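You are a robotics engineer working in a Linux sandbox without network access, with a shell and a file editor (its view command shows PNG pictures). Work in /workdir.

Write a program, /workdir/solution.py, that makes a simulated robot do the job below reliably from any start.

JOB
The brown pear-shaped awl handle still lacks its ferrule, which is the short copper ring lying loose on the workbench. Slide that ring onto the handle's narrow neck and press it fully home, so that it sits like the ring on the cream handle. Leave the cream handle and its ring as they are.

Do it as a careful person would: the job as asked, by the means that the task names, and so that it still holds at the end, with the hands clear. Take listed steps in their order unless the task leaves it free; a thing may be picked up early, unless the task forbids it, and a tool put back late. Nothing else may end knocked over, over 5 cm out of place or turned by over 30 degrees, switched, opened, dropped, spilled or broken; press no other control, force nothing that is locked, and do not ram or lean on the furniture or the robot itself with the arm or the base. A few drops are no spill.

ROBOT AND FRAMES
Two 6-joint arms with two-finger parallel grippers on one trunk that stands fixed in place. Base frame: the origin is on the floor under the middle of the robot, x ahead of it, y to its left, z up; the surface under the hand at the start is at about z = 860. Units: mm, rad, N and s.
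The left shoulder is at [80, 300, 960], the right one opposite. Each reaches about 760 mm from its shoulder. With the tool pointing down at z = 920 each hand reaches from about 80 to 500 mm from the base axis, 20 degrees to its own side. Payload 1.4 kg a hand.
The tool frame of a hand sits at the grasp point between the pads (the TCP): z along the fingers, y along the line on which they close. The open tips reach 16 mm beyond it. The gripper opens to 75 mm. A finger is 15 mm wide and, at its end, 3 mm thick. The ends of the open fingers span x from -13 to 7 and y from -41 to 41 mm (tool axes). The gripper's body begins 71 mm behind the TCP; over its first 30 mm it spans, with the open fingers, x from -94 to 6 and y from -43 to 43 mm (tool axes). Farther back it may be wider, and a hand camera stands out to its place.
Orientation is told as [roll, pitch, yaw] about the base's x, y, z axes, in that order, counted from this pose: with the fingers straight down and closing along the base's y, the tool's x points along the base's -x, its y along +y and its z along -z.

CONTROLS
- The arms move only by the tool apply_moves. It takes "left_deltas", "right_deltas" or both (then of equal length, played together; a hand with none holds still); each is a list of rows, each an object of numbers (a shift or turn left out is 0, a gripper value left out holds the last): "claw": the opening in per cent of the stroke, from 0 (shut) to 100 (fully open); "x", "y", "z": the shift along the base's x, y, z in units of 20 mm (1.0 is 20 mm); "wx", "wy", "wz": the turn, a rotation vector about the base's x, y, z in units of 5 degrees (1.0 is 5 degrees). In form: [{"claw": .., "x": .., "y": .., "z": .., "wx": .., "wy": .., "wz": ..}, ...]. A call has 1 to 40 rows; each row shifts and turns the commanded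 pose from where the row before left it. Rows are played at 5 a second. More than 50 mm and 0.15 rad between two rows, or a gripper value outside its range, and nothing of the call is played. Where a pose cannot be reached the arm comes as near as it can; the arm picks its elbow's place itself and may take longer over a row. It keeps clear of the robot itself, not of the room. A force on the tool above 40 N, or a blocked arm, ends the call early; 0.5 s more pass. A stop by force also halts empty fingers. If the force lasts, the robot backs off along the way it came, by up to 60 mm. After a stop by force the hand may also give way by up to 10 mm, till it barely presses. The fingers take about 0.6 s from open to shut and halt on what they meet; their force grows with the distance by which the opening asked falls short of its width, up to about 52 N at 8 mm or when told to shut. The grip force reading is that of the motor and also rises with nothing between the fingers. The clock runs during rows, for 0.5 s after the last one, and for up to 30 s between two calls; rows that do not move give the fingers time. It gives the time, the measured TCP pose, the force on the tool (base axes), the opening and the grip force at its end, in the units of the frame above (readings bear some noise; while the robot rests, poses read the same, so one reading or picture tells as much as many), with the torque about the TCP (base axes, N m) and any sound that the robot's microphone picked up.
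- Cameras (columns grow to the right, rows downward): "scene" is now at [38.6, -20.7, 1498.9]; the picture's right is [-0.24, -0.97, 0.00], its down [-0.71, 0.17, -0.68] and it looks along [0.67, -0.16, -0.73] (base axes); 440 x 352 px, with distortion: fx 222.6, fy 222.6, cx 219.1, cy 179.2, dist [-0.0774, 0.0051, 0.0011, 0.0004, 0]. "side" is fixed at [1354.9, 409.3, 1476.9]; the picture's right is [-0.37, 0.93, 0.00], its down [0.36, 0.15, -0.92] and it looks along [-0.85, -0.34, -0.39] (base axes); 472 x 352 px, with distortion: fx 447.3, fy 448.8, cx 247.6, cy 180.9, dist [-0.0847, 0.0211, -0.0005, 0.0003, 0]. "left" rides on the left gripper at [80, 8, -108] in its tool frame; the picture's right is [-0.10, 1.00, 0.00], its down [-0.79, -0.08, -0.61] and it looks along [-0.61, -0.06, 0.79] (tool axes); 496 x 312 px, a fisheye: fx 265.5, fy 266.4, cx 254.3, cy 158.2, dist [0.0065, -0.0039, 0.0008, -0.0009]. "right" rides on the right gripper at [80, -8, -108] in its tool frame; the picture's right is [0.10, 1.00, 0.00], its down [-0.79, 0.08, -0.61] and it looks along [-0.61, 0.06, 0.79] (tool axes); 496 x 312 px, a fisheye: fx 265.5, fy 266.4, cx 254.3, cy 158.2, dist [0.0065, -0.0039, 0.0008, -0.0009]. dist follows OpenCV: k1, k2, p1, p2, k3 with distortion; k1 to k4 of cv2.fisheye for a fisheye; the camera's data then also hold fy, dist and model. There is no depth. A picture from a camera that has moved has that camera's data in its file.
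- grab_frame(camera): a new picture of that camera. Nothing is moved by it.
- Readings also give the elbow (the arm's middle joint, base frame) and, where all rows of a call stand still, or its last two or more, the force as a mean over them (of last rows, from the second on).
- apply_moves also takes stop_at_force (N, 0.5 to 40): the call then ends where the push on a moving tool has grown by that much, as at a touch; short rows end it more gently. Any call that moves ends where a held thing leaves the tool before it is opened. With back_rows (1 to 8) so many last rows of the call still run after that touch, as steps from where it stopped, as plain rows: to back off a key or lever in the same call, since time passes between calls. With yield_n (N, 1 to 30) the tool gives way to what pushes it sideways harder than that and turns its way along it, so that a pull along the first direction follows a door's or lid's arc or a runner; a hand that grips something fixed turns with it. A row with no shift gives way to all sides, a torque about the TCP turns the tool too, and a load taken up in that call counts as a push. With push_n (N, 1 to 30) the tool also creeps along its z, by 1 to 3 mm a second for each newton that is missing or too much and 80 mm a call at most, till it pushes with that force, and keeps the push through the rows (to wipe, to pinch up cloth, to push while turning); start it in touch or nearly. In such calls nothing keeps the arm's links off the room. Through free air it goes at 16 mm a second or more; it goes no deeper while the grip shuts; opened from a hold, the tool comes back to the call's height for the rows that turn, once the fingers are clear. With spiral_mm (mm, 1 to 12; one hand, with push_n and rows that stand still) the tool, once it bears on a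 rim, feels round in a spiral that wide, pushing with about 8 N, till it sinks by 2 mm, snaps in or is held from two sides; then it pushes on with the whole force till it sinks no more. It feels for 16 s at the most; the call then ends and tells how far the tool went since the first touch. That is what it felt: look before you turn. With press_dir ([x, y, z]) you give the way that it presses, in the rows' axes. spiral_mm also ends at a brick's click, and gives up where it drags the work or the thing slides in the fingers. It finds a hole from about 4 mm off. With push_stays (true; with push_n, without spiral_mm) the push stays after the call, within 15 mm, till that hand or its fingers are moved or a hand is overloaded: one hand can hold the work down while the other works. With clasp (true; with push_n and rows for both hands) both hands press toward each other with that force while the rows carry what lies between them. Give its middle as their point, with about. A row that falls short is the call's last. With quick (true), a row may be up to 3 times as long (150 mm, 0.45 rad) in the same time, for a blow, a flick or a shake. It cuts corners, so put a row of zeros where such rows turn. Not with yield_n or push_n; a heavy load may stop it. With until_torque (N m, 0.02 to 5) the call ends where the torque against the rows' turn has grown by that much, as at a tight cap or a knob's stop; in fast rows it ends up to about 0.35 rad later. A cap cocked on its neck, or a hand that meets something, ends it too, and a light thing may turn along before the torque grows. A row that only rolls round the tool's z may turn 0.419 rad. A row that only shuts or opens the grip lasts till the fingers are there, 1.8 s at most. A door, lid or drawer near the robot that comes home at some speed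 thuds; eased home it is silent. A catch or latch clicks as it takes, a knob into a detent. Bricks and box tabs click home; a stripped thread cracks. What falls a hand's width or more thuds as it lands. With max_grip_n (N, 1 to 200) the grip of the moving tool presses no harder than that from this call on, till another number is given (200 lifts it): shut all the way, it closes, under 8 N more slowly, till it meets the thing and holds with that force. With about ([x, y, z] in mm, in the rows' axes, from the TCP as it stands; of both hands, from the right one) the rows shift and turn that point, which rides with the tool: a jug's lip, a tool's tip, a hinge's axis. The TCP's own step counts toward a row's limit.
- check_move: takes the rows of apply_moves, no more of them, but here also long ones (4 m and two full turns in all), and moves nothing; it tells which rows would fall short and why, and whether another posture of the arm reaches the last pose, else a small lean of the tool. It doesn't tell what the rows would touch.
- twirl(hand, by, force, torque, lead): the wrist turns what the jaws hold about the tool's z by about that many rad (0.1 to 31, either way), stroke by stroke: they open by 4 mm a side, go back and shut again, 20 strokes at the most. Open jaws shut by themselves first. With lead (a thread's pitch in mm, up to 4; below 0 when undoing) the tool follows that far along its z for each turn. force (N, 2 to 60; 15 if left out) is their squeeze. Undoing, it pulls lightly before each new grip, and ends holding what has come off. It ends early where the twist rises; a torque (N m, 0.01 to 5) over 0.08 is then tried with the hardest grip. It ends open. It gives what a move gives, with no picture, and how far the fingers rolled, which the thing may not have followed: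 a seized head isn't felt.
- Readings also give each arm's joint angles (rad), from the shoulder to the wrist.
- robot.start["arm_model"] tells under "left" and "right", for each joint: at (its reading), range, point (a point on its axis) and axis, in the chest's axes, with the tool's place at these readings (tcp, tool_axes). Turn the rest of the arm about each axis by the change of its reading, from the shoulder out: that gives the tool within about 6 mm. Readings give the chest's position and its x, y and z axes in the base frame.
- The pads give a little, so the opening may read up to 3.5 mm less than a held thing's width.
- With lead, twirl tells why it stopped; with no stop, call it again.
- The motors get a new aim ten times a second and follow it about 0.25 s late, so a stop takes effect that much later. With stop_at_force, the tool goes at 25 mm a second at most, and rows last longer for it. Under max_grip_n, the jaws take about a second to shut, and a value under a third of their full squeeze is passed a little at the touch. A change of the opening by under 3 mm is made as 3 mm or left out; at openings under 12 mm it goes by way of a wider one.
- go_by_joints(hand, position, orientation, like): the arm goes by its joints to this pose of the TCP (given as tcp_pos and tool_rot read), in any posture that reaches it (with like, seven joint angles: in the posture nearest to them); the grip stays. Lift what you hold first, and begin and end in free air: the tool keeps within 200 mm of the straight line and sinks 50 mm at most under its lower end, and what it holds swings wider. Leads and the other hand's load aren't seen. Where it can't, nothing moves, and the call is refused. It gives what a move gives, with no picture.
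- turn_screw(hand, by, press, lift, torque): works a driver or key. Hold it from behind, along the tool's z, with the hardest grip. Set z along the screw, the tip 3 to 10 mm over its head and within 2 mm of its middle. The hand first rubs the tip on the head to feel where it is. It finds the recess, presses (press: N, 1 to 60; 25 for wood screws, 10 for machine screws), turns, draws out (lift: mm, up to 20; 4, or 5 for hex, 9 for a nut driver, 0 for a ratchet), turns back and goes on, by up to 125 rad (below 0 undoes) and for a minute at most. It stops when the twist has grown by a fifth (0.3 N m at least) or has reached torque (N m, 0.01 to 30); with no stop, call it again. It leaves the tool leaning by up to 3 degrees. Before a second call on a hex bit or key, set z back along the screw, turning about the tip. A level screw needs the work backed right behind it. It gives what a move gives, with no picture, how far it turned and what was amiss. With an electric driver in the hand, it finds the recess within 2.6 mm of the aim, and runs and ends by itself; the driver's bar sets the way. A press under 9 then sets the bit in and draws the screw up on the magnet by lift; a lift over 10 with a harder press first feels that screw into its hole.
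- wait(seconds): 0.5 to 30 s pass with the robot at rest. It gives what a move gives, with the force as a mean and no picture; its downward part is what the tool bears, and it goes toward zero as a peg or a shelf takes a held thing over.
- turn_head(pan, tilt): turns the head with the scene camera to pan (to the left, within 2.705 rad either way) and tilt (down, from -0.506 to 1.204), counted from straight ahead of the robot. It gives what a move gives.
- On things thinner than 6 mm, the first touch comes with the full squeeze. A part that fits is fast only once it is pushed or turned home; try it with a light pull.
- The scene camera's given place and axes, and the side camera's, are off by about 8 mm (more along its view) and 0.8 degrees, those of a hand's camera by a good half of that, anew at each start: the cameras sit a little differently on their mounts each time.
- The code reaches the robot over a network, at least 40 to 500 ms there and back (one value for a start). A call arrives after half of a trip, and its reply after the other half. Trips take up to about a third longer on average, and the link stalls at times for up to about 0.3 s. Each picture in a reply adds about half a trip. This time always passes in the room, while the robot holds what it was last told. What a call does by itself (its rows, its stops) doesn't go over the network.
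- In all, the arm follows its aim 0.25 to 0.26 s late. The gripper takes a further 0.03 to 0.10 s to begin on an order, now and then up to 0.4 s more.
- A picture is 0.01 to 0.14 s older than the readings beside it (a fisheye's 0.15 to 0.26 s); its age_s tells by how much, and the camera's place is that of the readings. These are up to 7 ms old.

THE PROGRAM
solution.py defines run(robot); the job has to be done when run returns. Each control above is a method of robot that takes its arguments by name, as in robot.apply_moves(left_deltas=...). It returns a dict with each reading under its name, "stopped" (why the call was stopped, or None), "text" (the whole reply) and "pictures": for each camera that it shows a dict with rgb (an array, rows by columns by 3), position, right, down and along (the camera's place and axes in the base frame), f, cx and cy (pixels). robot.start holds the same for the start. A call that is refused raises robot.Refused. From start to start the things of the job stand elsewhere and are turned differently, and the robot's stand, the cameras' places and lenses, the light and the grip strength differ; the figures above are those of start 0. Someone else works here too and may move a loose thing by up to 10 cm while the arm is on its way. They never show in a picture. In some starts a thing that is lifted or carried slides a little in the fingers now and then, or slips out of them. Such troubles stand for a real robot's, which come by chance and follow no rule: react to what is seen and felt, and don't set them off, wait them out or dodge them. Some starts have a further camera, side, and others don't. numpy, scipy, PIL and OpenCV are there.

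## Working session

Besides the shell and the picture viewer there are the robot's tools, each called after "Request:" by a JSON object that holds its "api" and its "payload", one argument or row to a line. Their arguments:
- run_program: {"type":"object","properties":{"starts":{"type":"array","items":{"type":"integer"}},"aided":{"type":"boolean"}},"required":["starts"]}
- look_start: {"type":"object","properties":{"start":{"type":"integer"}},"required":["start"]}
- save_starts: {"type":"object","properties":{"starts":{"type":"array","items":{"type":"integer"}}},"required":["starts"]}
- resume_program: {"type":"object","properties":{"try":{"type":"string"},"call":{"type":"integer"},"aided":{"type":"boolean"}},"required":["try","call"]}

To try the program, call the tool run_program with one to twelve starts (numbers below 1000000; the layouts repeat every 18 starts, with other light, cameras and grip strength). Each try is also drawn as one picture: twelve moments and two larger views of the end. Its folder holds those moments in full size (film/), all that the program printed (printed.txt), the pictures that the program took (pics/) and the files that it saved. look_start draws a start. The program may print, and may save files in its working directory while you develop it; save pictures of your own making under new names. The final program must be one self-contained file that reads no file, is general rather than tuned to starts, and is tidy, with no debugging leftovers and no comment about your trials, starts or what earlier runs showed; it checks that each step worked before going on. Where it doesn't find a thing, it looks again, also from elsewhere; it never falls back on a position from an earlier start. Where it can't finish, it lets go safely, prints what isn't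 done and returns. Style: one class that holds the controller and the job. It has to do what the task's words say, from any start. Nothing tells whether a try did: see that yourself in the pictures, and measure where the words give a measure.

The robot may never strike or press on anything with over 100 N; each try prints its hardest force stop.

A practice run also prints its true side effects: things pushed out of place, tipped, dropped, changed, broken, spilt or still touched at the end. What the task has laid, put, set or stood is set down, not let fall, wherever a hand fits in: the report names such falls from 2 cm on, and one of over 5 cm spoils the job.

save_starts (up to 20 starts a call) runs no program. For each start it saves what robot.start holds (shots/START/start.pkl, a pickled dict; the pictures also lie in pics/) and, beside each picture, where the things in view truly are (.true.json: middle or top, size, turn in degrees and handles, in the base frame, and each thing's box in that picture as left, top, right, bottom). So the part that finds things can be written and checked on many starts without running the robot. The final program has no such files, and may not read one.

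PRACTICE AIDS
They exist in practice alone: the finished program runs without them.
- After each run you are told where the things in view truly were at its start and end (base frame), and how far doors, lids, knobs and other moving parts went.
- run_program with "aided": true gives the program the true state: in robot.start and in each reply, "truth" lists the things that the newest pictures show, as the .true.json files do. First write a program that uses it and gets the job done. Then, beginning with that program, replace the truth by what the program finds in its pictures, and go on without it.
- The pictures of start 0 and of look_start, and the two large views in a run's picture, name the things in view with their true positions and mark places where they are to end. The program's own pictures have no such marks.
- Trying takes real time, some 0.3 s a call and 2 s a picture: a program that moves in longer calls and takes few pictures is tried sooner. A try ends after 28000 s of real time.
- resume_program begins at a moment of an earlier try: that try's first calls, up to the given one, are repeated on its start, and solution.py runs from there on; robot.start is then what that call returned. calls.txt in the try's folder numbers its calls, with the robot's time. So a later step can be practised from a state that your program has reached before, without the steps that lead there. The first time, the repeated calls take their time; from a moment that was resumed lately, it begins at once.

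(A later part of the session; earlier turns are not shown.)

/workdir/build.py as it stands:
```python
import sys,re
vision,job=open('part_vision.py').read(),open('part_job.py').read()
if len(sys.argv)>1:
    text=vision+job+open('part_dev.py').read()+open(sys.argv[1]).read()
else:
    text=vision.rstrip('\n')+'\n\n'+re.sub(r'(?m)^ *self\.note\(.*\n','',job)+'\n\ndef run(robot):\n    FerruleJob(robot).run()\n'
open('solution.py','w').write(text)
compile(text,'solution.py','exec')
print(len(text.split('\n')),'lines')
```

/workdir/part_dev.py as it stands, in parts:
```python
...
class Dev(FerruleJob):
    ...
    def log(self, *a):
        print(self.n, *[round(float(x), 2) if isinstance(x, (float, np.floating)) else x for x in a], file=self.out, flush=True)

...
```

Request:
{"api": "run_program", "payload": {
  "starts": [301,309,325,107,108],
  "aided": true
}}

```text
start 301: the program ran to its end; ended at 251 s after 159 calls; force stops 0; side effects: none; picture: runs/052_start301/film.png
truly, at the start (base frame, mm): walnut awl handle middle [675.0, -44.0, 900.0], turned 58.0 degrees; caliper slider middle [505.0, -351.0, 864.0], slid to -0.0 (shut 0.0, open 120.0); sliding caliper middle [554.0, -314.0, 863.0], turned 45.0 degrees; half-inch copper pipe middle [580.0, -361.0, 868.0], turned -134.0 degrees; steel awl shaft middle [636.0, -381.0, 862.0], turned -45.0 degrees; copper ferrule middle [552.0, -57.0, 867.0], turned -135.0 degrees; pencil middle [686.0, -233.0, 864.0], turned -50.0 degrees; steel awl shaft middle [672.0, -417.0, 862.0], turned 140.0 degrees; paint brush middle [583.0, -548.0, 868.0], turned -45.0 degrees; cherry blank middle [742.0, -184.0, 880.0], turned -48.0 degrees; wooden mallet middle [781.0, -477.0, 890.0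], turned -135.0 degrees; maple blank middle [792.0, -127.0, 880.0], turned -43.0 degrees
truly, at the end (base frame, mm): walnut awl handle middle [674.0, -49.0, 900.0], turned 36.0 degrees; caliper slider middle [505.0, -351.0, 864.0], slid to -0.0 (shut 0.0, open 120.0); sliding caliper middle [554.0, -314.0, 863.0], turned 45.0 degrees; half-inch copper pipe middle [580.0, -361.0, 868.0], turned -134.0 degrees; steel awl shaft middle [636.0, -381.0, 862.0], turned -45.0 degrees; pencil middle [686.0, -233.0, 864.0], turned -50.0 degrees; steel awl shaft middle [672.0, -417.0, 862.0], turned 140.0 degrees; copper ferrule middle [674.0, -49.0, 933.0], turned -148.0 degrees; cherry blank middle [742.0, -184.0, 880.0], turned -48.0 degrees; paint brush middle [583.0, -548.0, 868.0], turned -45.0 degrees; wooden mallet middle [781.0, -477.0, 890.0], turned -135.0 degrees; copper ferrule middle [849.0, -297.0, 933.0], turned -135.0 degrees; maple blank middle [792.0, -127.0, 880.0], turned -43.0 degrees; maple awl handle middle [849.0, -297.0, 900.0], turned -135.0 degrees
truly, parts that move: caliper slider slides from 0 (shut) to 120 (open) mm: -0 at the start, -0 to -0 on the way, -0 at the end
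The ring is pressed home.
F-2 G t2.3 8/4:-9 r1.3 L3.1,0.3 r1.6 L-0.8,0.4 r0.4 G G

start 309: the program ran to its end; ended at 210 s after 156 calls; force stops 0; side effects: none; picture: runs/052_start309/film.png
truly, at the start (base frame, mm): walnut awl handle middle [514.0, 151.0, 900.0], turned -40.0 degrees; copper ferrule middle [630.0, -50.0, 867.0], turned -90.0 degrees; caliper slider middle [806.0, -291.0, 864.0], slid to -0.0 (shut 0.0, open 120.0); sliding caliper middle [814.0, -230.0, 863.0], turned 90.0 degrees
truly, at the end (base frame, mm): walnut awl handle middle [516.0, 148.0, 900.0], turned -42.0 degrees; copper ferrule middle [516.0, 148.0, 933.0], turned -64.0 degrees; sliding caliper middle [814.0, -230.0, 863.0], turned 90.0 degrees; caliper slider middle [806.0, -291.0, 864.0], slid to -0.0 (shut 0.0, open 120.0); speed dial middle [782.0, 544.0, 967.0], turned to 0.0 degrees (shut 0.0, open 270.0)
truly, parts that move: caliper slider slides from 0 (shut) to 120 (open) mm: -0 at the start, -0 to -0 on the way, -0 at the end; speed dial turns from 0 (shut) to 270 (open) degrees: 0 at the start, 0 to 0 on the way, 0 at the end
The ring is pressed home.
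F1 G t-0.7 8/4:-11 r1.6 L-1.4,-0.9 r1.8 L-2.4,0.2 r0.5 G

start 325: the program ran to its end; ended at 225 s after 161 calls; force stops 0; side effects: none; picture: runs/052_start325/film.png
truly, at the start (base frame, mm): walnut awl handle middle [639.0, 102.0, 900.0], turned -87.0 degrees; caliper slider middle [505.0, -351.0, 864.0], slid to -0.0 (shut 0.0, open 120.0); sliding caliper middle [554.0, -314.0, 863.0], turned 45.0 degrees; half-inch copper pipe middle [580.0, -361.0, 868.0], turned -134.0 degrees; steel awl shaft middle [636.0, -381.0, 862.0], turned -45.0 degrees; copper ferrule middle [552.0, -57.0, 867.0], turned -135.0 degrees; pencil middle [686.0, -233.0, 864.0], turned -50.0 degrees; steel awl shaft middle [672.0, -417.0, 862.0], turned 140.0 degrees; paint brush middle [583.0, -548.0, 868.0], turned -45.0 degrees; cherry blank middle [742.0, -184.0, 880.0], turned -48.0 degrees; wooden mallet middle [781.0, -477.0, 890.0], turned -135.0 degrees; maple blank middle [792.0, -127.0, 880.0], turned -43.0 degrees
truly, at the end (base frame, mm): walnut awl handle middle [643.0, 95.0, 900.0], turned -86.0 degrees; caliper slider middle [505.0, -351.0, 864.0], slid to -0.0 (shut 0.0, open 120.0); sliding caliper middle [554.0, -314.0, 863.0], turned 45.0 degrees; half-inch copper pipe middle [580.0, -361.0, 868.0], turned -134.0 degrees; steel awl shaft middle [636.0, -381.0, 862.0], turned -45.0 degrees; copper ferrule middle [643.0, 95.0, 933.0], turned -114.0 degrees; pencil middle [686.0, -233.0, 864.0], turned -50.0 degrees; steel awl shaft middle [672.0, -417.0, 862.0], turned 140.0 degrees; cherry blank middle [742.0, -184.0, 880.0], turned -48.0 degrees; paint brush middle [583.0, -548.0, 868.0], turned -45.0 degrees; wooden mallet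 middle [781.0, -477.0, 890.0], turned -135.0 degrees; copper ferrule middle [849.0, -297.0, 933.0], turned -135.0 degrees; maple blank middle [792.0, -127.0, 880.0], turned -43.0 degrees; maple awl handle middle [849.0, -297.0, 900.0], turned -135.0 degrees
truly, parts that move: caliper slider slides from 0 (shut) to 120 (open) mm: -0 at the start, -0 to -0 on the way, -0 at the end
The ring is pressed home.
F-2 G t5.5 t0.2 9/6:-7 r1.4 L4.2,0.5 r1.2 L-0.8,-0.8 r0.6 G

start 107: the program ran to its end; ended at 222 s after 162 calls; force stops 0; side effects: none; picture: runs/052_start107/film.png
truly, at the start (base frame, mm): walnut awl handle middle [678.0, 141.0, 900.0], turned 32.0 degrees; caliper slider middle [505.0, -280.0, 864.0], slid to -0.0 (shut 0.0, open 120.0); sliding caliper middle [554.0, -243.0, 863.0], turned 45.0 degrees; half-inch copper pipe middle [580.0, -290.0, 868.0], turned -134.0 degrees; steel awl shaft middle [636.0, -311.0, 862.0], turned -45.0 degrees; paint brush middle [583.0, -477.0, 868.0], turned -45.0 degrees; steel awl shaft middle [672.0, -346.0, 862.0], turned 140.0 degrees; pencil middle [686.0, -163.0, 864.0], turned -50.0 degrees; copper ferrule middle [552.0, 14.0, 867.0], turned -135.0 degrees; wooden mallet middle [781.0, -407.0, 890.0], turned -135.0 degrees; cherry blank middle [742.0, -113.0, 880.0], turned -48.0 degrees
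truly, at the end (base frame, mm): walnut awl handle middle [676.0, 137.0, 900.0], turned 29.0 degrees; caliper slider middle [505.0, -280.0, 864.0], slid to -0.0 (shut 0.0, open 120.0); sliding caliper middle [554.0, -243.0, 863.0], turned 45.0 degrees; half-inch copper pipe middle [580.0, -290.0, 868.0], turned -134.0 degrees; steel awl shaft middle [636.0, -311.0, 862.0], turned -45.0 degrees; copper ferrule middle [676.0, 137.0, 933.0], turned -115.0 degrees; steel awl shaft middle [672.0, -346.0, 862.0], turned 140.0 degrees; paint brush middle [583.0, -477.0, 868.0], turned -45.0 degrees; pencil middle [686.0, -163.0, 864.0], turned -50.0 degrees; wooden mallet middle [781.0, -407.0, 890.0], turned -135.0 degrees; cherry blank middle [742.0, -113.0, 880.0], turned -48.0 degrees; copper ferrule middle [849.0, -226.0, 933.0], turned -135.0 degrees; maple awl handle middle [849.0, -226.0, 900.0], turned -135.0 degrees; maple blank middle [792.0, -57.0, 880.0], turned -43.0 degrees
truly, parts that move: caliper slider slides from 0 (shut) to 120 (open) mm: -0 at the start, -0 to -0 on the way, -0 at the end
The ring is pressed home.
F-1 G t1.2 8/4:-10 r1.2 L3.7,-0.6 r1.1 L-2.1,-0.4 r0.4 G

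start 108: the program ran to its end; ended at 306 s after 175 calls; force stops 0; side effects: none; picture: runs/052_start108/film.png
truly, at the start (base frame, mm): walnut awl handle middle [479.0, 62.0, 900.0], turned 128.0 degrees; copper ferrule middle [530.0, -150.0, 867.0], turned -90.0 degrees; sliding caliper middle [714.0, -330.0, 863.0], turned 90.0 degrees; caliper slider middle [706.0, -391.0, 864.0], slid to -0.0 (shut 0.0, open 120.0); speed dial middle [682.0, 444.0, 967.0], turned to 0.0 degrees (shut 0.0, open 270.0); lathe switch middle [687.0, 492.0, 965.0], turned to -16.0 degrees (shut -16.0, open 16.0); pencil middle [750.0, -180.0, 864.0], turned -5.0 degrees; half-inch copper pipe middle [765.0, -345.0, 868.0], turned -89.0 degrees; cherry blank middle [755.0, -105.0, 880.0], turned -3.0 degrees; steel awl shaft middle [819.0, -320.0, 862.0], turned 0.0 degrees; maple blank middle [750.0, -30.0, 880.0], turned 2.0 degrees; spindle gouge middle [861.0, 187.0, 877.0], turned -1.0 degrees
truly, at the end (base frame, mm): walnut awl handle middle [481.0, 59.0, 900.0], turned 128.0 degrees; copper ferrule middle [481.0, 59.0, 933.0], turned -76.0 degrees; speed dial middle [682.0, 444.0, 967.0], turned to 0.0 degrees (shut 0.0, open 270.0); lathe switch middle [687.0, 492.0, 965.0], turned to -16.0 degrees (shut -16.0, open 16.0); sliding caliper middle [714.0, -330.0, 863.0], turned 90.0 degrees; caliper slider middle [706.0, -391.0, 864.0], slid to -0.0 (shut 0.0, open 120.0); pencil middle [750.0, -180.0, 864.0], turned -5.0 degrees; half-inch copper pipe middle [765.0, -345.0, 868.0], turned -89.0 degrees; cherry blank middle [755.0, -105.0, 880.0], turned -3.0 degrees; steel awl shaft middle [819.0, -320.0, 862.0], turned 0.0 degrees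; spindle gouge middle [861.0, 187.0, 877.0], turned -1.0 degrees; maple blank middle [750.0, -30.0, 880.0], turned 2.0 degrees; tailstock screw handwheel middle [799.0, 560.0, 1129.0], turned to -0.0 degrees (shut 0.0, open 360.0)
truly, parts that move: caliper slider slides from 0 (shut) to 120 (open) mm: -0 at the start, -0 to -0 on the way, -0 at the end; speed dial turns from 0 (shut) to 270 (open) degrees: 0 at the start, 0 to 0 on the way, 0 at the end; lathe switch turns from -16 (shut) to 16 (open) degrees: -16 at the start, -16 to -16 on the way, -16 at the end; tailstock screw handwheel turns from 0 (shut) to 360 (open) degrees: -0 at the start, -0 to -0 on the way, -0 at the end
The ring is pressed home.
F-2 G t-0.2 8/4:-11 r1.4 L0.1,0.4 r1.1 G G G
```

```bash
cd /workdir && cat > t_slide.py <<'E'
import sys
for f in sys.argv[1:]:
    seq=[];out=[]
    for l in open(f+'/log.txt'):
        p=l.split()
        if len(p)>2 and p[1]=='gripped': seq=[];out.append((' '.join(p[2:]),seq))
        if len(p)>3 and p[1]=='carried':
            seq.append('%.0f/%s/%s'%(float(p[2]),p[3],p[-1]))
    print(f)
    for g,s in out: print('   ',g,' '.join(s))
E
python3 t_slide.py runs/052_*; grep -n "recess\|press \|STOP\|snap" runs/052_start108/log.txt | cut -c1-200
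```

```text
runs/052_start107
    19.4 31.8 -57/19.4/1 -60/19.4/1 -60/19.4/1 -60/19.4/1 -60/19.4/2 -60/19.4/2
    19.4 26.2 -59/19.4/1 -59/19.4/1 -59/19.4/1 -59/19.4/1 -59/19.4/1 -59/19.4/1
runs/052_start108
    20.4 30.4 -55/20.4/0 -56/20.0/2 -56/20.0/2 -55/20.0/2 -56/20.0/2
    19.2 25.0 -57/19.2/1 -63/18.9/4
    20.0 30.5 -58/20.0/1 -58/20.0/1 -69/18.9/1
    20.0 30.7 -58/20.0/1 -58/20.0/1 -58/20.0/1
runs/052_start301
    19.7 34.9 -57/19.7/1 -57/19.7/1 -59/19.4/1 -59/19.4/1
    20.4 39.8 -55/20.4/1 -65/18.2/1
    19.2 29.7 -57/19.2/1 -58/18.7/1 -58/18.7/1
runs/052_start309
    19.4 20.4 -57/19.4/1 -57/19.4/1 -57/19.4/1 -57/19.4/1 -57/19.2/1 -57/19.2/1
    20.8 29.6 -55/20.8/1 -55/20.8/1 -55/20.8/0 -55/20.8/0 -55/20.8/0 -55/20.8/0
runs/052_start325
    19.9 39.5 -56/19.9/1 -56/19.9/1 -56/19.9/1 -57/19.9/0 -56/19.9/1
    20.2 41.2 -57/20.2/1 -57/20.2/0 -57/20.2/1 -57/20.2/1 -57/20.2/1
149:91 recess 1.4 true [ -1.    0.3 -13. ] [ 541. -145.  900.] 0 0
171:103 press 3 [-1.1 -0.8 -2.6]
173:105 press 8 [-1.6 -0.6 -4. ]
174:106 press 13 [-2.6 -0.7 -5.6]
175:107 STOP None ['heard: snap'] {'heard': 'snap'}
176:107 press 26 [ -5.5  -0.4 -15.7]
177:108 press 13 [-2.2 -1.  -6.2]
178:109 press 5 [-1.1 -0.5 -3.9]
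179:110 press 0 [-0.5 -0.  -2.5]
184:113 recess 1.12 true [  0.   0. -14.] [ 540. -145.  900.] 0 0
```

Request:
{"api": "resume_program", "payload": {
  "try": "046_start99991",
  "call": 144,
  "aided": true
}}

```text
start 99991: the program ran to its end; ended at 398 s after 165 calls; force stops 0; side effects: walnut awl handle was pushed out of place; picture: runs/053_start99991/film.png
truly, at the start (base frame, mm): walnut awl handle middle [639.0, 102.0, 900.0], turned -87.0 degrees; caliper slider middle [505.0, -351.0, 864.0], slid to -0.0 (shut 0.0, open 120.0); sliding caliper middle [554.0, -314.0, 863.0], turned 45.0 degrees; half-inch copper pipe middle [580.0, -361.0, 868.0], turned -134.0 degrees; steel awl shaft middle [636.0, -381.0, 862.0], turned -45.0 degrees; copper ferrule middle [552.0, -57.0, 867.0], turned -135.0 degrees; pencil middle [686.0, -233.0, 864.0], turned -50.0 degrees; steel awl shaft middle [672.0, -417.0, 862.0], turned 140.0 degrees; paint brush middle [583.0, -548.0, 868.0], turned -45.0 degrees; cherry blank middle [742.0, -184.0, 880.0], turned -48.0 degrees; wooden mallet middle [781.0, -477.0, 890.0], turned -135.0 degrees; maple blank middle [792.0, -127.0, 880.0], turned -43.0 degrees; maple awl handle middle [849.0, -297.0, 900.0], turned -135.0 degrees
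truly, at the end (base frame, mm): walnut awl handle middle [505.0, -76.0, 900.0], turned -98.0 degrees; caliper slider middle [505.0, -351.0, 864.0], slid to -0.0 (shut 0.0, open 120.0); sliding caliper middle [554.0, -314.0, 863.0], turned 45.0 degrees; copper ferrule middle [505.0, -76.0, 933.0], turned -104.0 degrees; half-inch copper pipe middle [580.0, -361.0, 868.0], turned -134.0 degrees; steel awl shaft middle [636.0, -381.0, 862.0], turned -45.0 degrees; pencil middle [686.0, -233.0, 864.0], turned -50.0 degrees; steel awl shaft middle [672.0, -417.0, 862.0], turned 140.0 degrees; cherry blank middle [742.0, -184.0, 880.0], turned -48.0 degrees; paint brush middle [583.0, -548.0, 868.0], turned -45.0 degrees; wooden mallet middle [781.0, -477.0, 890.0], turned -135.0 degrees; maple blank middle [792.0, -127.0, 880.0], turned -43.0 degrees; copper ferrule middle [849.0, -297.0, 933.0], turned -135.0 degrees; maple awl handle middle [849.0, -297.0, 900.0], turned -135.0 degrees
truly, parts that move: caliper slider slides from 0 (shut) to 120 (open) mm: -0 at the start, -0 to -0 on the way, -0 at the end
The ring is pressed home.
F-1 G t-0.1 8/4:-12 r1.8 L-2.3,0.3 r1.0 G
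```

```bash
cd /workdir && python3 build.py && awk 'length>116' solution.py; python3 -m pyflakes solution.py 2>&1 | head; python3 - <<'E'
import re,ast
s=open('/workdir/solution.py').read()
t=ast.parse(s)
names=[n.name for n in ast.walk(t) if isinstance(n,ast.FunctionDef)]
names+=[x.id for n in t.body if isinstance(n,ast.Assign) for tg in n.targets for x in ast.walk(tg) if isinstance(x,ast.Name)]
for n in set(names):
    if len(re.findall(r'\b'+n+r'\b',s))<2: print('unused',n)
print([l for l in s.split('\n') if 'note' in l or 'truth' in l or 'open(' in l])
E
cp solution.py final_v3.py
```

```text
1340 lines
python3.13: No module named pyflakes
unused __init__
[]
```

Request:
{"api": "run_program", "payload": {
  "starts": [504,505,506,507,508,509,510,511,512]
}}

```text
start 504: the program ran to its end; ended at 195 s after 145 calls; force stops 0; side effects: none; picture: runs/054_start504/film.png
truly, at the start (base frame, mm): walnut awl handle middle [479.0, 62.0, 900.0], turned 128.0 degrees; copper ferrule middle [530.0, -150.0, 867.0], turned -90.0 degrees; sliding caliper middle [714.0, -330.0, 863.0], turned 90.0 degrees; caliper slider middle [706.0, -391.0, 864.0], slid to -0.0 (shut 0.0, open 120.0); speed dial middle [682.0, 444.0, 967.0], turned to 0.0 degrees (shut 0.0, open 270.0); lathe switch middle [687.0, 492.0, 965.0], turned to -16.0 degrees (shut -16.0, open 16.0); pencil middle [750.0, -180.0, 864.0], turned -5.0 degrees; half-inch copper pipe middle [765.0, -345.0, 868.0], turned -89.0 degrees; cherry blank middle [755.0, -105.0, 880.0], turned -3.0 degrees; steel awl shaft middle [819.0, -320.0, 862.0], turned 0.0 degrees; spindle gouge middle [861.0, 187.0, 877.0], turned -1.0 degrees; maple blank middle [750.0, -30.0, 880.0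], turned 2.0 degrees
truly, at the end (base frame, mm): walnut awl handle middle [483.0, 59.0, 900.0], turned 127.0 degrees; copper ferrule middle [483.0, 59.0, 933.0], turned -74.0 degrees; speed dial middle [682.0, 444.0, 967.0], turned to 0.0 degrees (shut 0.0, open 270.0); lathe switch middle [687.0, 492.0, 965.0], turned to -16.0 degrees (shut -16.0, open 16.0); sliding caliper middle [714.0, -330.0, 863.0], turned 90.0 degrees; caliper slider middle [706.0, -391.0, 864.0], slid to -0.0 (shut 0.0, open 120.0); pencil middle [750.0, -180.0, 864.0], turned -5.0 degrees; half-inch copper pipe middle [765.0, -345.0, 868.0], turned -89.0 degrees; cherry blank middle [755.0, -105.0, 880.0], turned -3.0 degrees; steel awl shaft middle [819.0, -320.0, 862.0], turned 0.0 degrees; spindle gouge middle [861.0, 187.0, 877.0], turned -1.0 degrees; maple blank middle [750.0, -30.0, 880.0], turned 2.0 degrees; tailstock screw handwheel middle [799.0, 560.0, 1129.0], turned to -0.0 degrees (shut 0.0, open 360.0)
truly, parts that move: caliper slider slides from 0 (shut) to 120 (open) mm: -0 at the start, -0 to -0 on the way, -0 at the end; speed dial turns from 0 (shut) to 270 (open) degrees: 0 at the start, 0 to 0 on the way, 0 at the end; lathe switch turns from -16 (shut) to 16 (open) degrees: -16 at the start, -16 to -16 on the way, -16 at the end; tailstock screw handwheel turns from 0 (shut) to 360 (open) degrees: -0 at the start, -0 to -0 on the way, -0 at the end
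The ring is pressed home.

start 505: the program ran to its end; ended at 304 s after 190 calls; force stops 0; side effects: none; picture: runs/054_start505/film.png
truly, at the start (base frame, mm): walnut awl handle middle [639.0, 102.0, 900.0], turned -87.0 degrees; caliper slider middle [505.0, -351.0, 864.0], slid to -0.0 (shut 0.0, open 120.0); sliding caliper middle [554.0, -314.0, 863.0], turned 45.0 degrees; half-inch copper pipe middle [580.0, -361.0, 868.0], turned -134.0 degrees; steel awl shaft middle [636.0, -381.0, 862.0], turned -45.0 degrees; copper ferrule middle [552.0, -57.0, 867.0], turned -135.0 degrees; pencil middle [686.0, -233.0, 864.0], turned -50.0 degrees; steel awl shaft middle [672.0, -417.0, 862.0], turned 140.0 degrees; paint brush middle [583.0, -548.0, 868.0], turned -45.0 degrees; cherry blank middle [742.0, -184.0, 880.0], turned -48.0 degrees; wooden mallet middle [781.0, -477.0, 890.0], turned -135.0 degrees; maple blank middle [792.0, -127.0, 880.0], turned -43.0 degrees; maple awl handle middle [849.0, -297.0, 900.0], turned -135.0 degrees
truly, at the end (base frame, mm): walnut awl handle middle [643.0, 98.0, 900.0], turned -82.0 degrees; caliper slider middle [505.0, -351.0, 864.0], slid to -0.0 (shut 0.0, open 120.0); sliding caliper middle [554.0, -314.0, 863.0], turned 45.0 degrees; half-inch copper pipe middle [580.0, -361.0, 868.0], turned -134.0 degrees; steel awl shaft middle [636.0, -381.0, 862.0], turned -45.0 degrees; copper ferrule middle [643.0, 98.0, 933.0], turned -112.0 degrees; pencil middle [686.0, -233.0, 864.0], turned -50.0 degrees; steel awl shaft middle [672.0, -417.0, 862.0], turned 140.0 degrees; cherry blank middle [742.0, -184.0, 880.0], turned -48.0 degrees; paint brush middle [583.0, -548.0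, 868.0], turned -45.0 degrees; wooden mallet middle [781.0, -477.0, 890.0], turned -135.0 degrees; copper ferrule middle [849.0, -297.0, 933.0], turned -135.0 degrees; maple blank middle [792.0, -127.0, 880.0], turned -43.0 degrees; maple awl handle middle [849.0, -297.0, 900.0], turned -135.0 degrees
truly, parts that move: caliper slider slides from 0 (shut) to 120 (open) mm: -0 at the start, -0 to -0 on the way, -0 at the end
The ring is pressed home.

start 506: the program ran to its end; ended at 186 s after 131 calls; force stops 0; side effects: none; picture: runs/054_start506/film.png
truly, at the start (base frame, mm): walnut awl handle middle [551.0, 2.0, 900.0], turned 29.0 degrees; caliper slider middle [541.0, -387.0, 864.0], slid to -0.0 (shut 0.0, open 120.0); sliding caliper middle [590.0, -349.0, 863.0], turned 45.0 degrees; half-inch copper pipe middle [615.0, -396.0, 868.0], turned -134.0 degrees; copper ferrule middle [587.0, -92.0, 867.0], turned -135.0 degrees; pencil middle [721.0, -269.0, 864.0], turned -50.0 degrees; steel awl shaft middle [707.0, -452.0, 862.0], turned 140.0 degrees; paint brush middle [619.0, -583.0, 868.0], turned -45.0 degrees; cherry blank middle [778.0, -219.0, 880.0], turned -48.0 degrees
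truly, at the end (base frame, mm): walnut awl handle middle [553.0, -2.0, 900.0], turned 33.0 degrees; sliding caliper middle [590.0, -349.0, 863.0], turned 45.0 degrees; caliper slider middle [541.0, -387.0, 864.0], slid to -0.0 (shut 0.0, open 120.0); half-inch copper pipe middle [615.0, -396.0, 868.0], turned -134.0 degrees; copper ferrule middle [553.0, -2.0, 933.0], turned -120.0 degrees; steel awl shaft middle [671.0, -417.0, 862.0], turned -45.0 degrees; pencil middle [721.0, -269.0, 864.0], turned -50.0 degrees; steel awl shaft middle [707.0, -452.0, 862.0], turned 140.0 degrees; cherry blank middle [778.0, -219.0, 880.0], turned -48.0 degrees; paint brush middle [619.0, -583.0, 868.0], turned -45.0 degrees; maple blank middle [827.0, -163.0, 880.0], turned -43.0 degrees
truly, parts that move: caliper slider slides from 0 (shut) to 120 (open) mm: -0 at the start, -0 to -0 on the way, -0 at the end
The ring is pressed home.

start 507: the program ran to its end; ended at 276 s after 167 calls; force stops 0; side effects: none; picture: runs/054_start507/film.png
truly, at the start (base frame, mm): walnut awl handle middle [514.0, 151.0, 900.0], turned -40.0 degrees; copper ferrule middle [630.0, -50.0, 867.0], turned -90.0 degrees; sliding caliper middle [814.0, -230.0, 863.0], turned 90.0 degrees; caliper slider middle [806.0, -291.0, 864.0], slid to -0.0 (shut 0.0, open 120.0)
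truly, at the end (base frame, mm): walnut awl handle middle [518.0, 147.0, 900.0], turned -39.0 degrees; copper ferrule middle [518.0, 147.0, 933.0], turned -60.0 degrees; sliding caliper middle [814.0, -230.0, 863.0], turned 90.0 degrees; caliper slider middle [806.0, -291.0, 864.0], slid to -0.0 (shut 0.0, open 120.0); speed dial middle [782.0, 544.0, 967.0], turned to 0.0 degrees (shut 0.0, open 270.0)
truly, parts that move: caliper slider slides from 0 (shut) to 120 (open) mm: -0 at the start, -0 to -0 on the way, -0 at the end; speed dial turns from 0 (shut) to 270 (open) degrees: 0 at the start, 0 to 0 on the way, 0 at the end
The ring is pressed home.

start 508: the program ran to its end; ended at 232 s after 153 calls; force stops 0; side effects: none; picture: runs/054_start508/film.png
truly, at the start (base frame, mm): walnut awl handle middle [548.0, 126.0, 900.0], turned -52.0 degrees; copper ferrule middle [480.0, -100.0, 867.0], turned -90.0 degrees; sliding caliper middle [664.0, -280.0, 863.0], turned 90.0 degrees; caliper slider middle [656.0, -341.0, 864.0], slid to -0.0 (shut 0.0, open 120.0); speed dial middle [632.0, 494.0, 967.0], turned to 0.0 degrees (shut 0.0, open 270.0); half-inch copper pipe middle [715.0, -295.0, 868.0], turned -89.0 degrees; pencil middle [700.0, -130.0, 864.0], turned -5.0 degrees; lathe switch middle [637.0, 542.0, 965.0], turned to -16.0 degrees (shut -16.0, open 16.0); steel awl shaft middle [769.0, -270.0, 862.0], turned 0.0 degrees; spindle gouge middle [811.0, 237.0, 877.0], turned -1.0 degrees; cherry blank middle [705.0, -55.0, 880.0], turned -3.0 degrees; maple blank middle [700.0, 20.0, 880.0], turned 2.0 degrees; roughing gouge middle [811.0, 305.0, 877.0], turned 2.0 degrees; parting tool middle [811.0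, 169.0, 877.0], turned 1.0 degrees; steel awl shaft middle [820.0, -270.0, 862.0], turned -175.0 degrees
truly, at the end (base frame, mm): walnut awl handle middle [549.0, 122.0, 900.0], turned -49.0 degrees; copper ferrule middle [549.0, 122.0, 933.0], turned -65.0 degrees; sliding caliper middle [664.0, -280.0, 863.0], turned 90.0 degrees; speed dial middle [632.0, 494.0, 967.0], turned to 0.0 degrees (shut 0.0, open 270.0); caliper slider middle [656.0, -341.0, 864.0], slid to -0.0 (shut 0.0, open 120.0); lathe switch middle [637.0, 542.0, 965.0], turned to -16.0 degrees (shut -16.0, open 16.0); half-inch copper pipe middle [715.0, -295.0, 868.0], turned -89.0 degrees; pencil middle [700.0, -130.0, 864.0], turned -5.0 degrees; spindle gouge middle [811.0, 237.0, 877.0], turned -1.0 degrees; steel awl shaft middle [769.0, -270.0, 862.0], turned 0.0 degrees; cherry blank middle [705.0, -55.0, 880.0], turned -3.0 degrees; maple blank middle [700.0, 20.0, 880.0], turned 2.0 degrees; parting tool middle [811.0, 169.0, 877.0], turned 1.0 degrees; roughing gouge middle [811.0, 305.0, 877.0], turned 2.0 degrees; steel awl shaft middle [820.0, -270.0, 862.0], turned -175.0 degrees; tailstock screw handwheel middle [749.0, 610.0, 1129.0], turned to -0.0 degrees (shut 0.0, open 360.0)
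truly, parts that move: caliper slider slides from 0 (shut) to 120 (open) mm: -0 at the start, -0 to -0 on the way, -0 at the end; speed dial turns from 0 (shut) to 270 (open) degrees: 0 at the start, 0 to 0 on the way, 0 at the end; lathe switch turns from -16 (shut) to 16 (open) degrees: -16 at the start, -16 to -16 on the way, -16 at the end; tailstock screw handwheel turns from 0 (shut) to 360 (open) degrees: -0 at the start, -0 to -0 on the way, -0 at the end
The ring is pressed home.

start 509: the program ran to its end; ended at 219 s after 153 calls; force stops 0; side effects: none; picture: runs/054_start509/film.png
truly, at the start (base frame, mm): walnut awl handle middle [635.0, 175.0, 900.0], turned 60.0 degrees; caliper slider middle [505.0, -280.0, 864.0], slid to -0.0 (shut 0.0, open 120.0); sliding caliper middle [554.0, -243.0, 863.0], turned 45.0 degrees; half-inch copper pipe middle [580.0, -290.0, 868.0], turned -134.0 degrees; steel awl shaft middle [636.0, -311.0, 862.0], turned -45.0 degrees; paint brush middle [583.0, -477.0, 868.0], turned -45.0 degrees; steel awl shaft middle [672.0, -346.0, 862.0], turned 140.0 degrees; pencil middle [686.0, -163.0, 864.0], turned -50.0 degrees; copper ferrule middle [552.0, 14.0, 867.0], turned -135.0 degrees; wooden mallet middle [781.0, -407.0, 890.0], turned -135.0 degrees; cherry blank middle [742.0, -113.0, 880.0], turned -48.0 degrees
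truly, at the end (base frame, mm): walnut awl handle middle [639.0, 173.0, 900.0], turned 65.0 degrees; caliper slider middle [505.0, -280.0, 864.0], slid to -0.0 (shut 0.0, open 120.0); sliding caliper middle [554.0, -243.0, 863.0], turned 45.0 degrees; half-inch copper pipe middle [580.0, -290.0, 868.0], turned -134.0 degrees; copper ferrule middle [639.0, 173.0, 933.0], turned -117.0 degrees; steel awl shaft middle [636.0, -311.0, 862.0], turned -45.0 degrees; steel awl shaft middle [672.0, -346.0, 862.0], turned 140.0 degrees; paint brush middle [583.0, -477.0, 868.0], turned -45.0 degrees; pencil middle [686.0, -163.0, 864.0], turned -50.0 degrees; wooden mallet middle [781.0, -407.0, 890.0], turned -135.0 degrees; cherry blank middle [742.0, -113.0, 880.0], turned -48.0 degrees; copper ferrule middle [849.0, -226.0, 933.0], turned -135.0 degrees; maple awl handle middle [849.0, -226.0, 900.0], turned -135.0 degrees; maple blank middle [792.0, -57.0, 880.0], turned -43.0 degrees
truly, parts that move: caliper slider slides from 0 (shut) to 120 (open) mm: -0 at the start, -0 to -0 on the way, -0 at the end
The ring is pressed home.

start 510: the program ran to its end; ended at 203 s after 147 calls; force stops 0; side effects: none; picture: runs/054_start510/film.png
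truly, at the start (base frame, mm): walnut awl handle middle [527.0, 64.0, 900.0], turned 6.0 degrees; caliper slider middle [505.0, -351.0, 864.0], slid to -0.0 (shut 0.0, open 120.0); sliding caliper middle [554.0, -314.0, 863.0], turned 45.0 degrees; half-inch copper pipe middle [580.0, -361.0, 868.0], turned -134.0 degrees; steel awl shaft middle [636.0, -381.0, 862.0], turned -45.0 degrees; copper ferrule middle [552.0, -57.0, 867.0], turned -135.0 degrees; pencil middle [686.0, -233.0, 864.0], turned -50.0 degrees; steel awl shaft middle [672.0, -417.0, 862.0], turned 140.0 degrees; paint brush middle [583.0, -548.0, 868.0], turned -45.0 degrees; cherry blank middle [742.0, -184.0, 880.0], turned -48.0 degrees; wooden mallet middle [781.0, -477.0, 890.0], turned -135.0 degrees; maple blank middle [792.0, -127.0, 880.0], turned -43.0 degrees
truly, at the end (base frame, mm): walnut awl handle middle [530.0, 64.0, 900.0], turned 8.0 degrees; caliper slider middle [505.0, -351.0, 864.0], slid to -0.0 (shut 0.0, open 120.0); sliding caliper middle [554.0, -314.0, 863.0], turned 45.0 degrees; half-inch copper pipe middle [580.0, -361.0, 868.0], turned -134.0 degrees; copper ferrule middle [530.0, 64.0, 933.0], turned -118.0 degrees; steel awl shaft middle [636.0, -381.0, 862.0], turned -45.0 degrees; pencil middle [686.0, -233.0, 864.0], turned -50.0 degrees; steel awl shaft middle [672.0, -417.0, 862.0], turned 140.0 degrees; cherry blank middle [742.0, -184.0, 880.0], turned -48.0 degrees; paint brush middle [583.0, -548.0, 868.0], turned -45.0 degrees; wooden mallet middle [781.0, -477.0, 890.0], turned -135.0 degrees; copper ferrule middle [849.0, -297.0, 933.0], turned -135.0 degrees; maple blank middle [792.0, -127.0, 880.0], turned -43.0 degrees; maple awl handle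 middle [849.0, -297.0, 900.0], turned -135.0 degrees
truly, parts that move: caliper slider slides from 0 (shut) to 120 (open) mm: -0 at the start, -0 to -0 on the way, -0 at the end
The ring is pressed home.

start 511: the program ran to its end; ended at 111 s after 79 calls; force stops 0; side effects: none; picture: runs/054_start511/film.png
truly, at the start (base frame, mm): walnut awl handle middle [470.0, 42.0, 900.0], turned 167.0 degrees; caliper slider middle [606.0, -291.0, 864.0], slid to -0.0 (shut 0.0, open 120.0); sliding caliper middle [614.0, -230.0, 863.0], turned 90.0 degrees; copper ferrule middle [430.0, -50.0, 867.0], turned -90.0 degrees; half-inch copper pipe middle [665.0, -245.0, 868.0], turned -89.0 degrees; speed dial middle [582.0, 544.0, 967.0], turned to 0.0 degrees (shut 0.0, open 270.0); spindle gouge middle [761.0, 287.0, 877.0], turned -1.0 degrees; pencil middle [650.0, -80.0, 864.0], turned -5.0 degrees; steel awl shaft middle [719.0, -220.0, 862.0], turned 0.0 degrees; maple blank middle [650.0, 70.0, 880.0], turned 2.0 degrees; lathe switch middle [587.0, 592.0, 965.0], turned to -16.0 degrees (shut -16.0, open 16.0); parting tool middle [761.0, 219.0, 877.0], turned 1.0 degrees; roughing gouge middle [761.0, 355.0, 877.0], turned 2.0 degrees; steel awl shaft middle [770.0, -220.0, 862.0], turned -175.0 degrees; cherry blank middle [655.0, -5.0, 880.0], turned -3.0 degrees; round-nose scraper middle [761.0, 151.0, 877.0], turned -2.0 degrees
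truly, at the end (base frame, mm): walnut awl handle middle [468.0, 40.0, 900.0], turned 165.0 degrees; caliper slider middle [606.0, -291.0, 864.0], slid to -0.0 (shut 0.0, open 120.0); sliding caliper middle [614.0, -230.0, 863.0], turned 90.0 degrees; copper ferrule middle [468.0, 40.0, 933.0], turned -83.0 degrees; half-inch copper pipe middle [665.0, -245.0, 868.0], turned -89.0 degrees; speed dial middle [582.0, 544.0, 967.0], turned to 0.0 degrees (shut 0.0, open 270.0); spindle gouge middle [761.0, 287.0, 877.0], turned -1.0 degrees; maple blank middle [650.0, 70.0, 880.0], turned 2.0 degrees; steel awl shaft middle [719.0, -220.0, 862.0], turned 0.0 degrees; pencil middle [650.0, -80.0, 864.0], turned -5.0 degrees; lathe switch middle [587.0, 592.0, 965.0], turned to -16.0 degrees (shut -16.0, open 16.0); parting tool middle [761.0, 219.0, 877.0], turned 1.0 degrees; roughing gouge middle [761.0, 355.0, 877.0], turned 2.0 degrees; steel awl shaft middle [770.0, -220.0, 862.0], turned -175.0 degrees; cherry blank middle [655.0, -5.0, 880.0], turned -3.0 degrees; round-nose scraper middle [761.0, 151.0, 877.0], turned -2.0 degrees
truly, parts that move: caliper slider slides from 0 (shut) to 120 (open) mm: -0 at the start, -0 to -0 on the way, -0 at the end; speed dial turns from 0 (shut) to 270 (open) degrees: 0 at the start, 0 to 0 on the way, 0 at the end; lathe switch turns from -16 (shut) to 16 (open) degrees: -16 at the start, -16 to -16 on the way, -16 at the end
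The ring is pressed home.

start 512: the program ran to its end; ended at 185 s after 124 calls; force stops 0; side effects: none; picture: runs/054_start512/film.png
truly, at the start (base frame, mm): walnut awl handle middle [675.0, -12.0, 900.0], turned 101.0 degrees; caliper slider middle [505.0, -351.0, 864.0], slid to -0.0 (shut 0.0, open 120.0); sliding caliper middle [554.0, -314.0, 863.0], turned 45.0 degrees; half-inch copper pipe middle [580.0, -361.0, 868.0], turned -134.0 degrees; steel awl shaft middle [636.0, -381.0, 862.0], turned -45.0 degrees; copper ferrule middle [552.0, -57.0, 867.0], turned -135.0 degrees; pencil middle [686.0, -233.0, 864.0], turned -50.0 degrees; steel awl shaft middle [672.0, -417.0, 862.0], turned 140.0 degrees; paint brush middle [583.0, -548.0, 868.0], turned -45.0 degrees; cherry blank middle [742.0, -184.0, 880.0], turned -48.0 degrees; wooden mallet middle [781.0, -477.0, 890.0], turned -135.0 degrees; maple blank middle [792.0, -127.0, 880.0], turned -43.0 degrees
truly, at the end (base frame, mm): walnut awl handle middle [677.0, -12.0, 900.0], turned 101.0 degrees; caliper slider middle [505.0, -351.0, 864.0], slid to -0.0 (shut 0.0, open 120.0); sliding caliper middle [554.0, -314.0, 863.0], turned 45.0 degrees; half-inch copper pipe middle [580.0, -361.0, 868.0], turned -134.0 degrees; steel awl shaft middle [636.0, -381.0, 862.0], turned -45.0 degrees; pencil middle [686.0, -233.0, 864.0], turned -50.0 degrees; steel awl shaft middle [672.0, -417.0, 862.0], turned 140.0 degrees; cherry blank middle [742.0, -184.0, 880.0], turned -48.0 degrees; paint brush middle [583.0, -548.0, 868.0], turned -45.0 degrees; copper ferrule middle [677.0, -12.0, 933.0], turned -127.0 degrees; copper ferrule middle [849.0, -297.0,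 933.0], turned -135.0 degrees; wooden mallet middle [781.0, -477.0, 890.0], turned -135.0 degrees; maple blank middle [792.0, -127.0, 880.0], turned -43.0 degrees; maple awl handle middle [849.0, -297.0, 900.0], turned -135.0 degrees
truly, parts that move: caliper slider slides from 0 (shut) to 120 (open) mm: -0 at the start, -0 to -0 on the way, -0 at the end
The ring is pressed home.
```

```bash
cd /workdir && cmp solution.py final_v3.py && echo same && ls -d runs/05[4-9]*
```

```text
same
runs/054_start504
runs/054_start505
runs/054_start506
runs/054_start507
runs/054_start508
runs/054_start509
runs/054_start510
runs/054_start511
runs/054_start512
```

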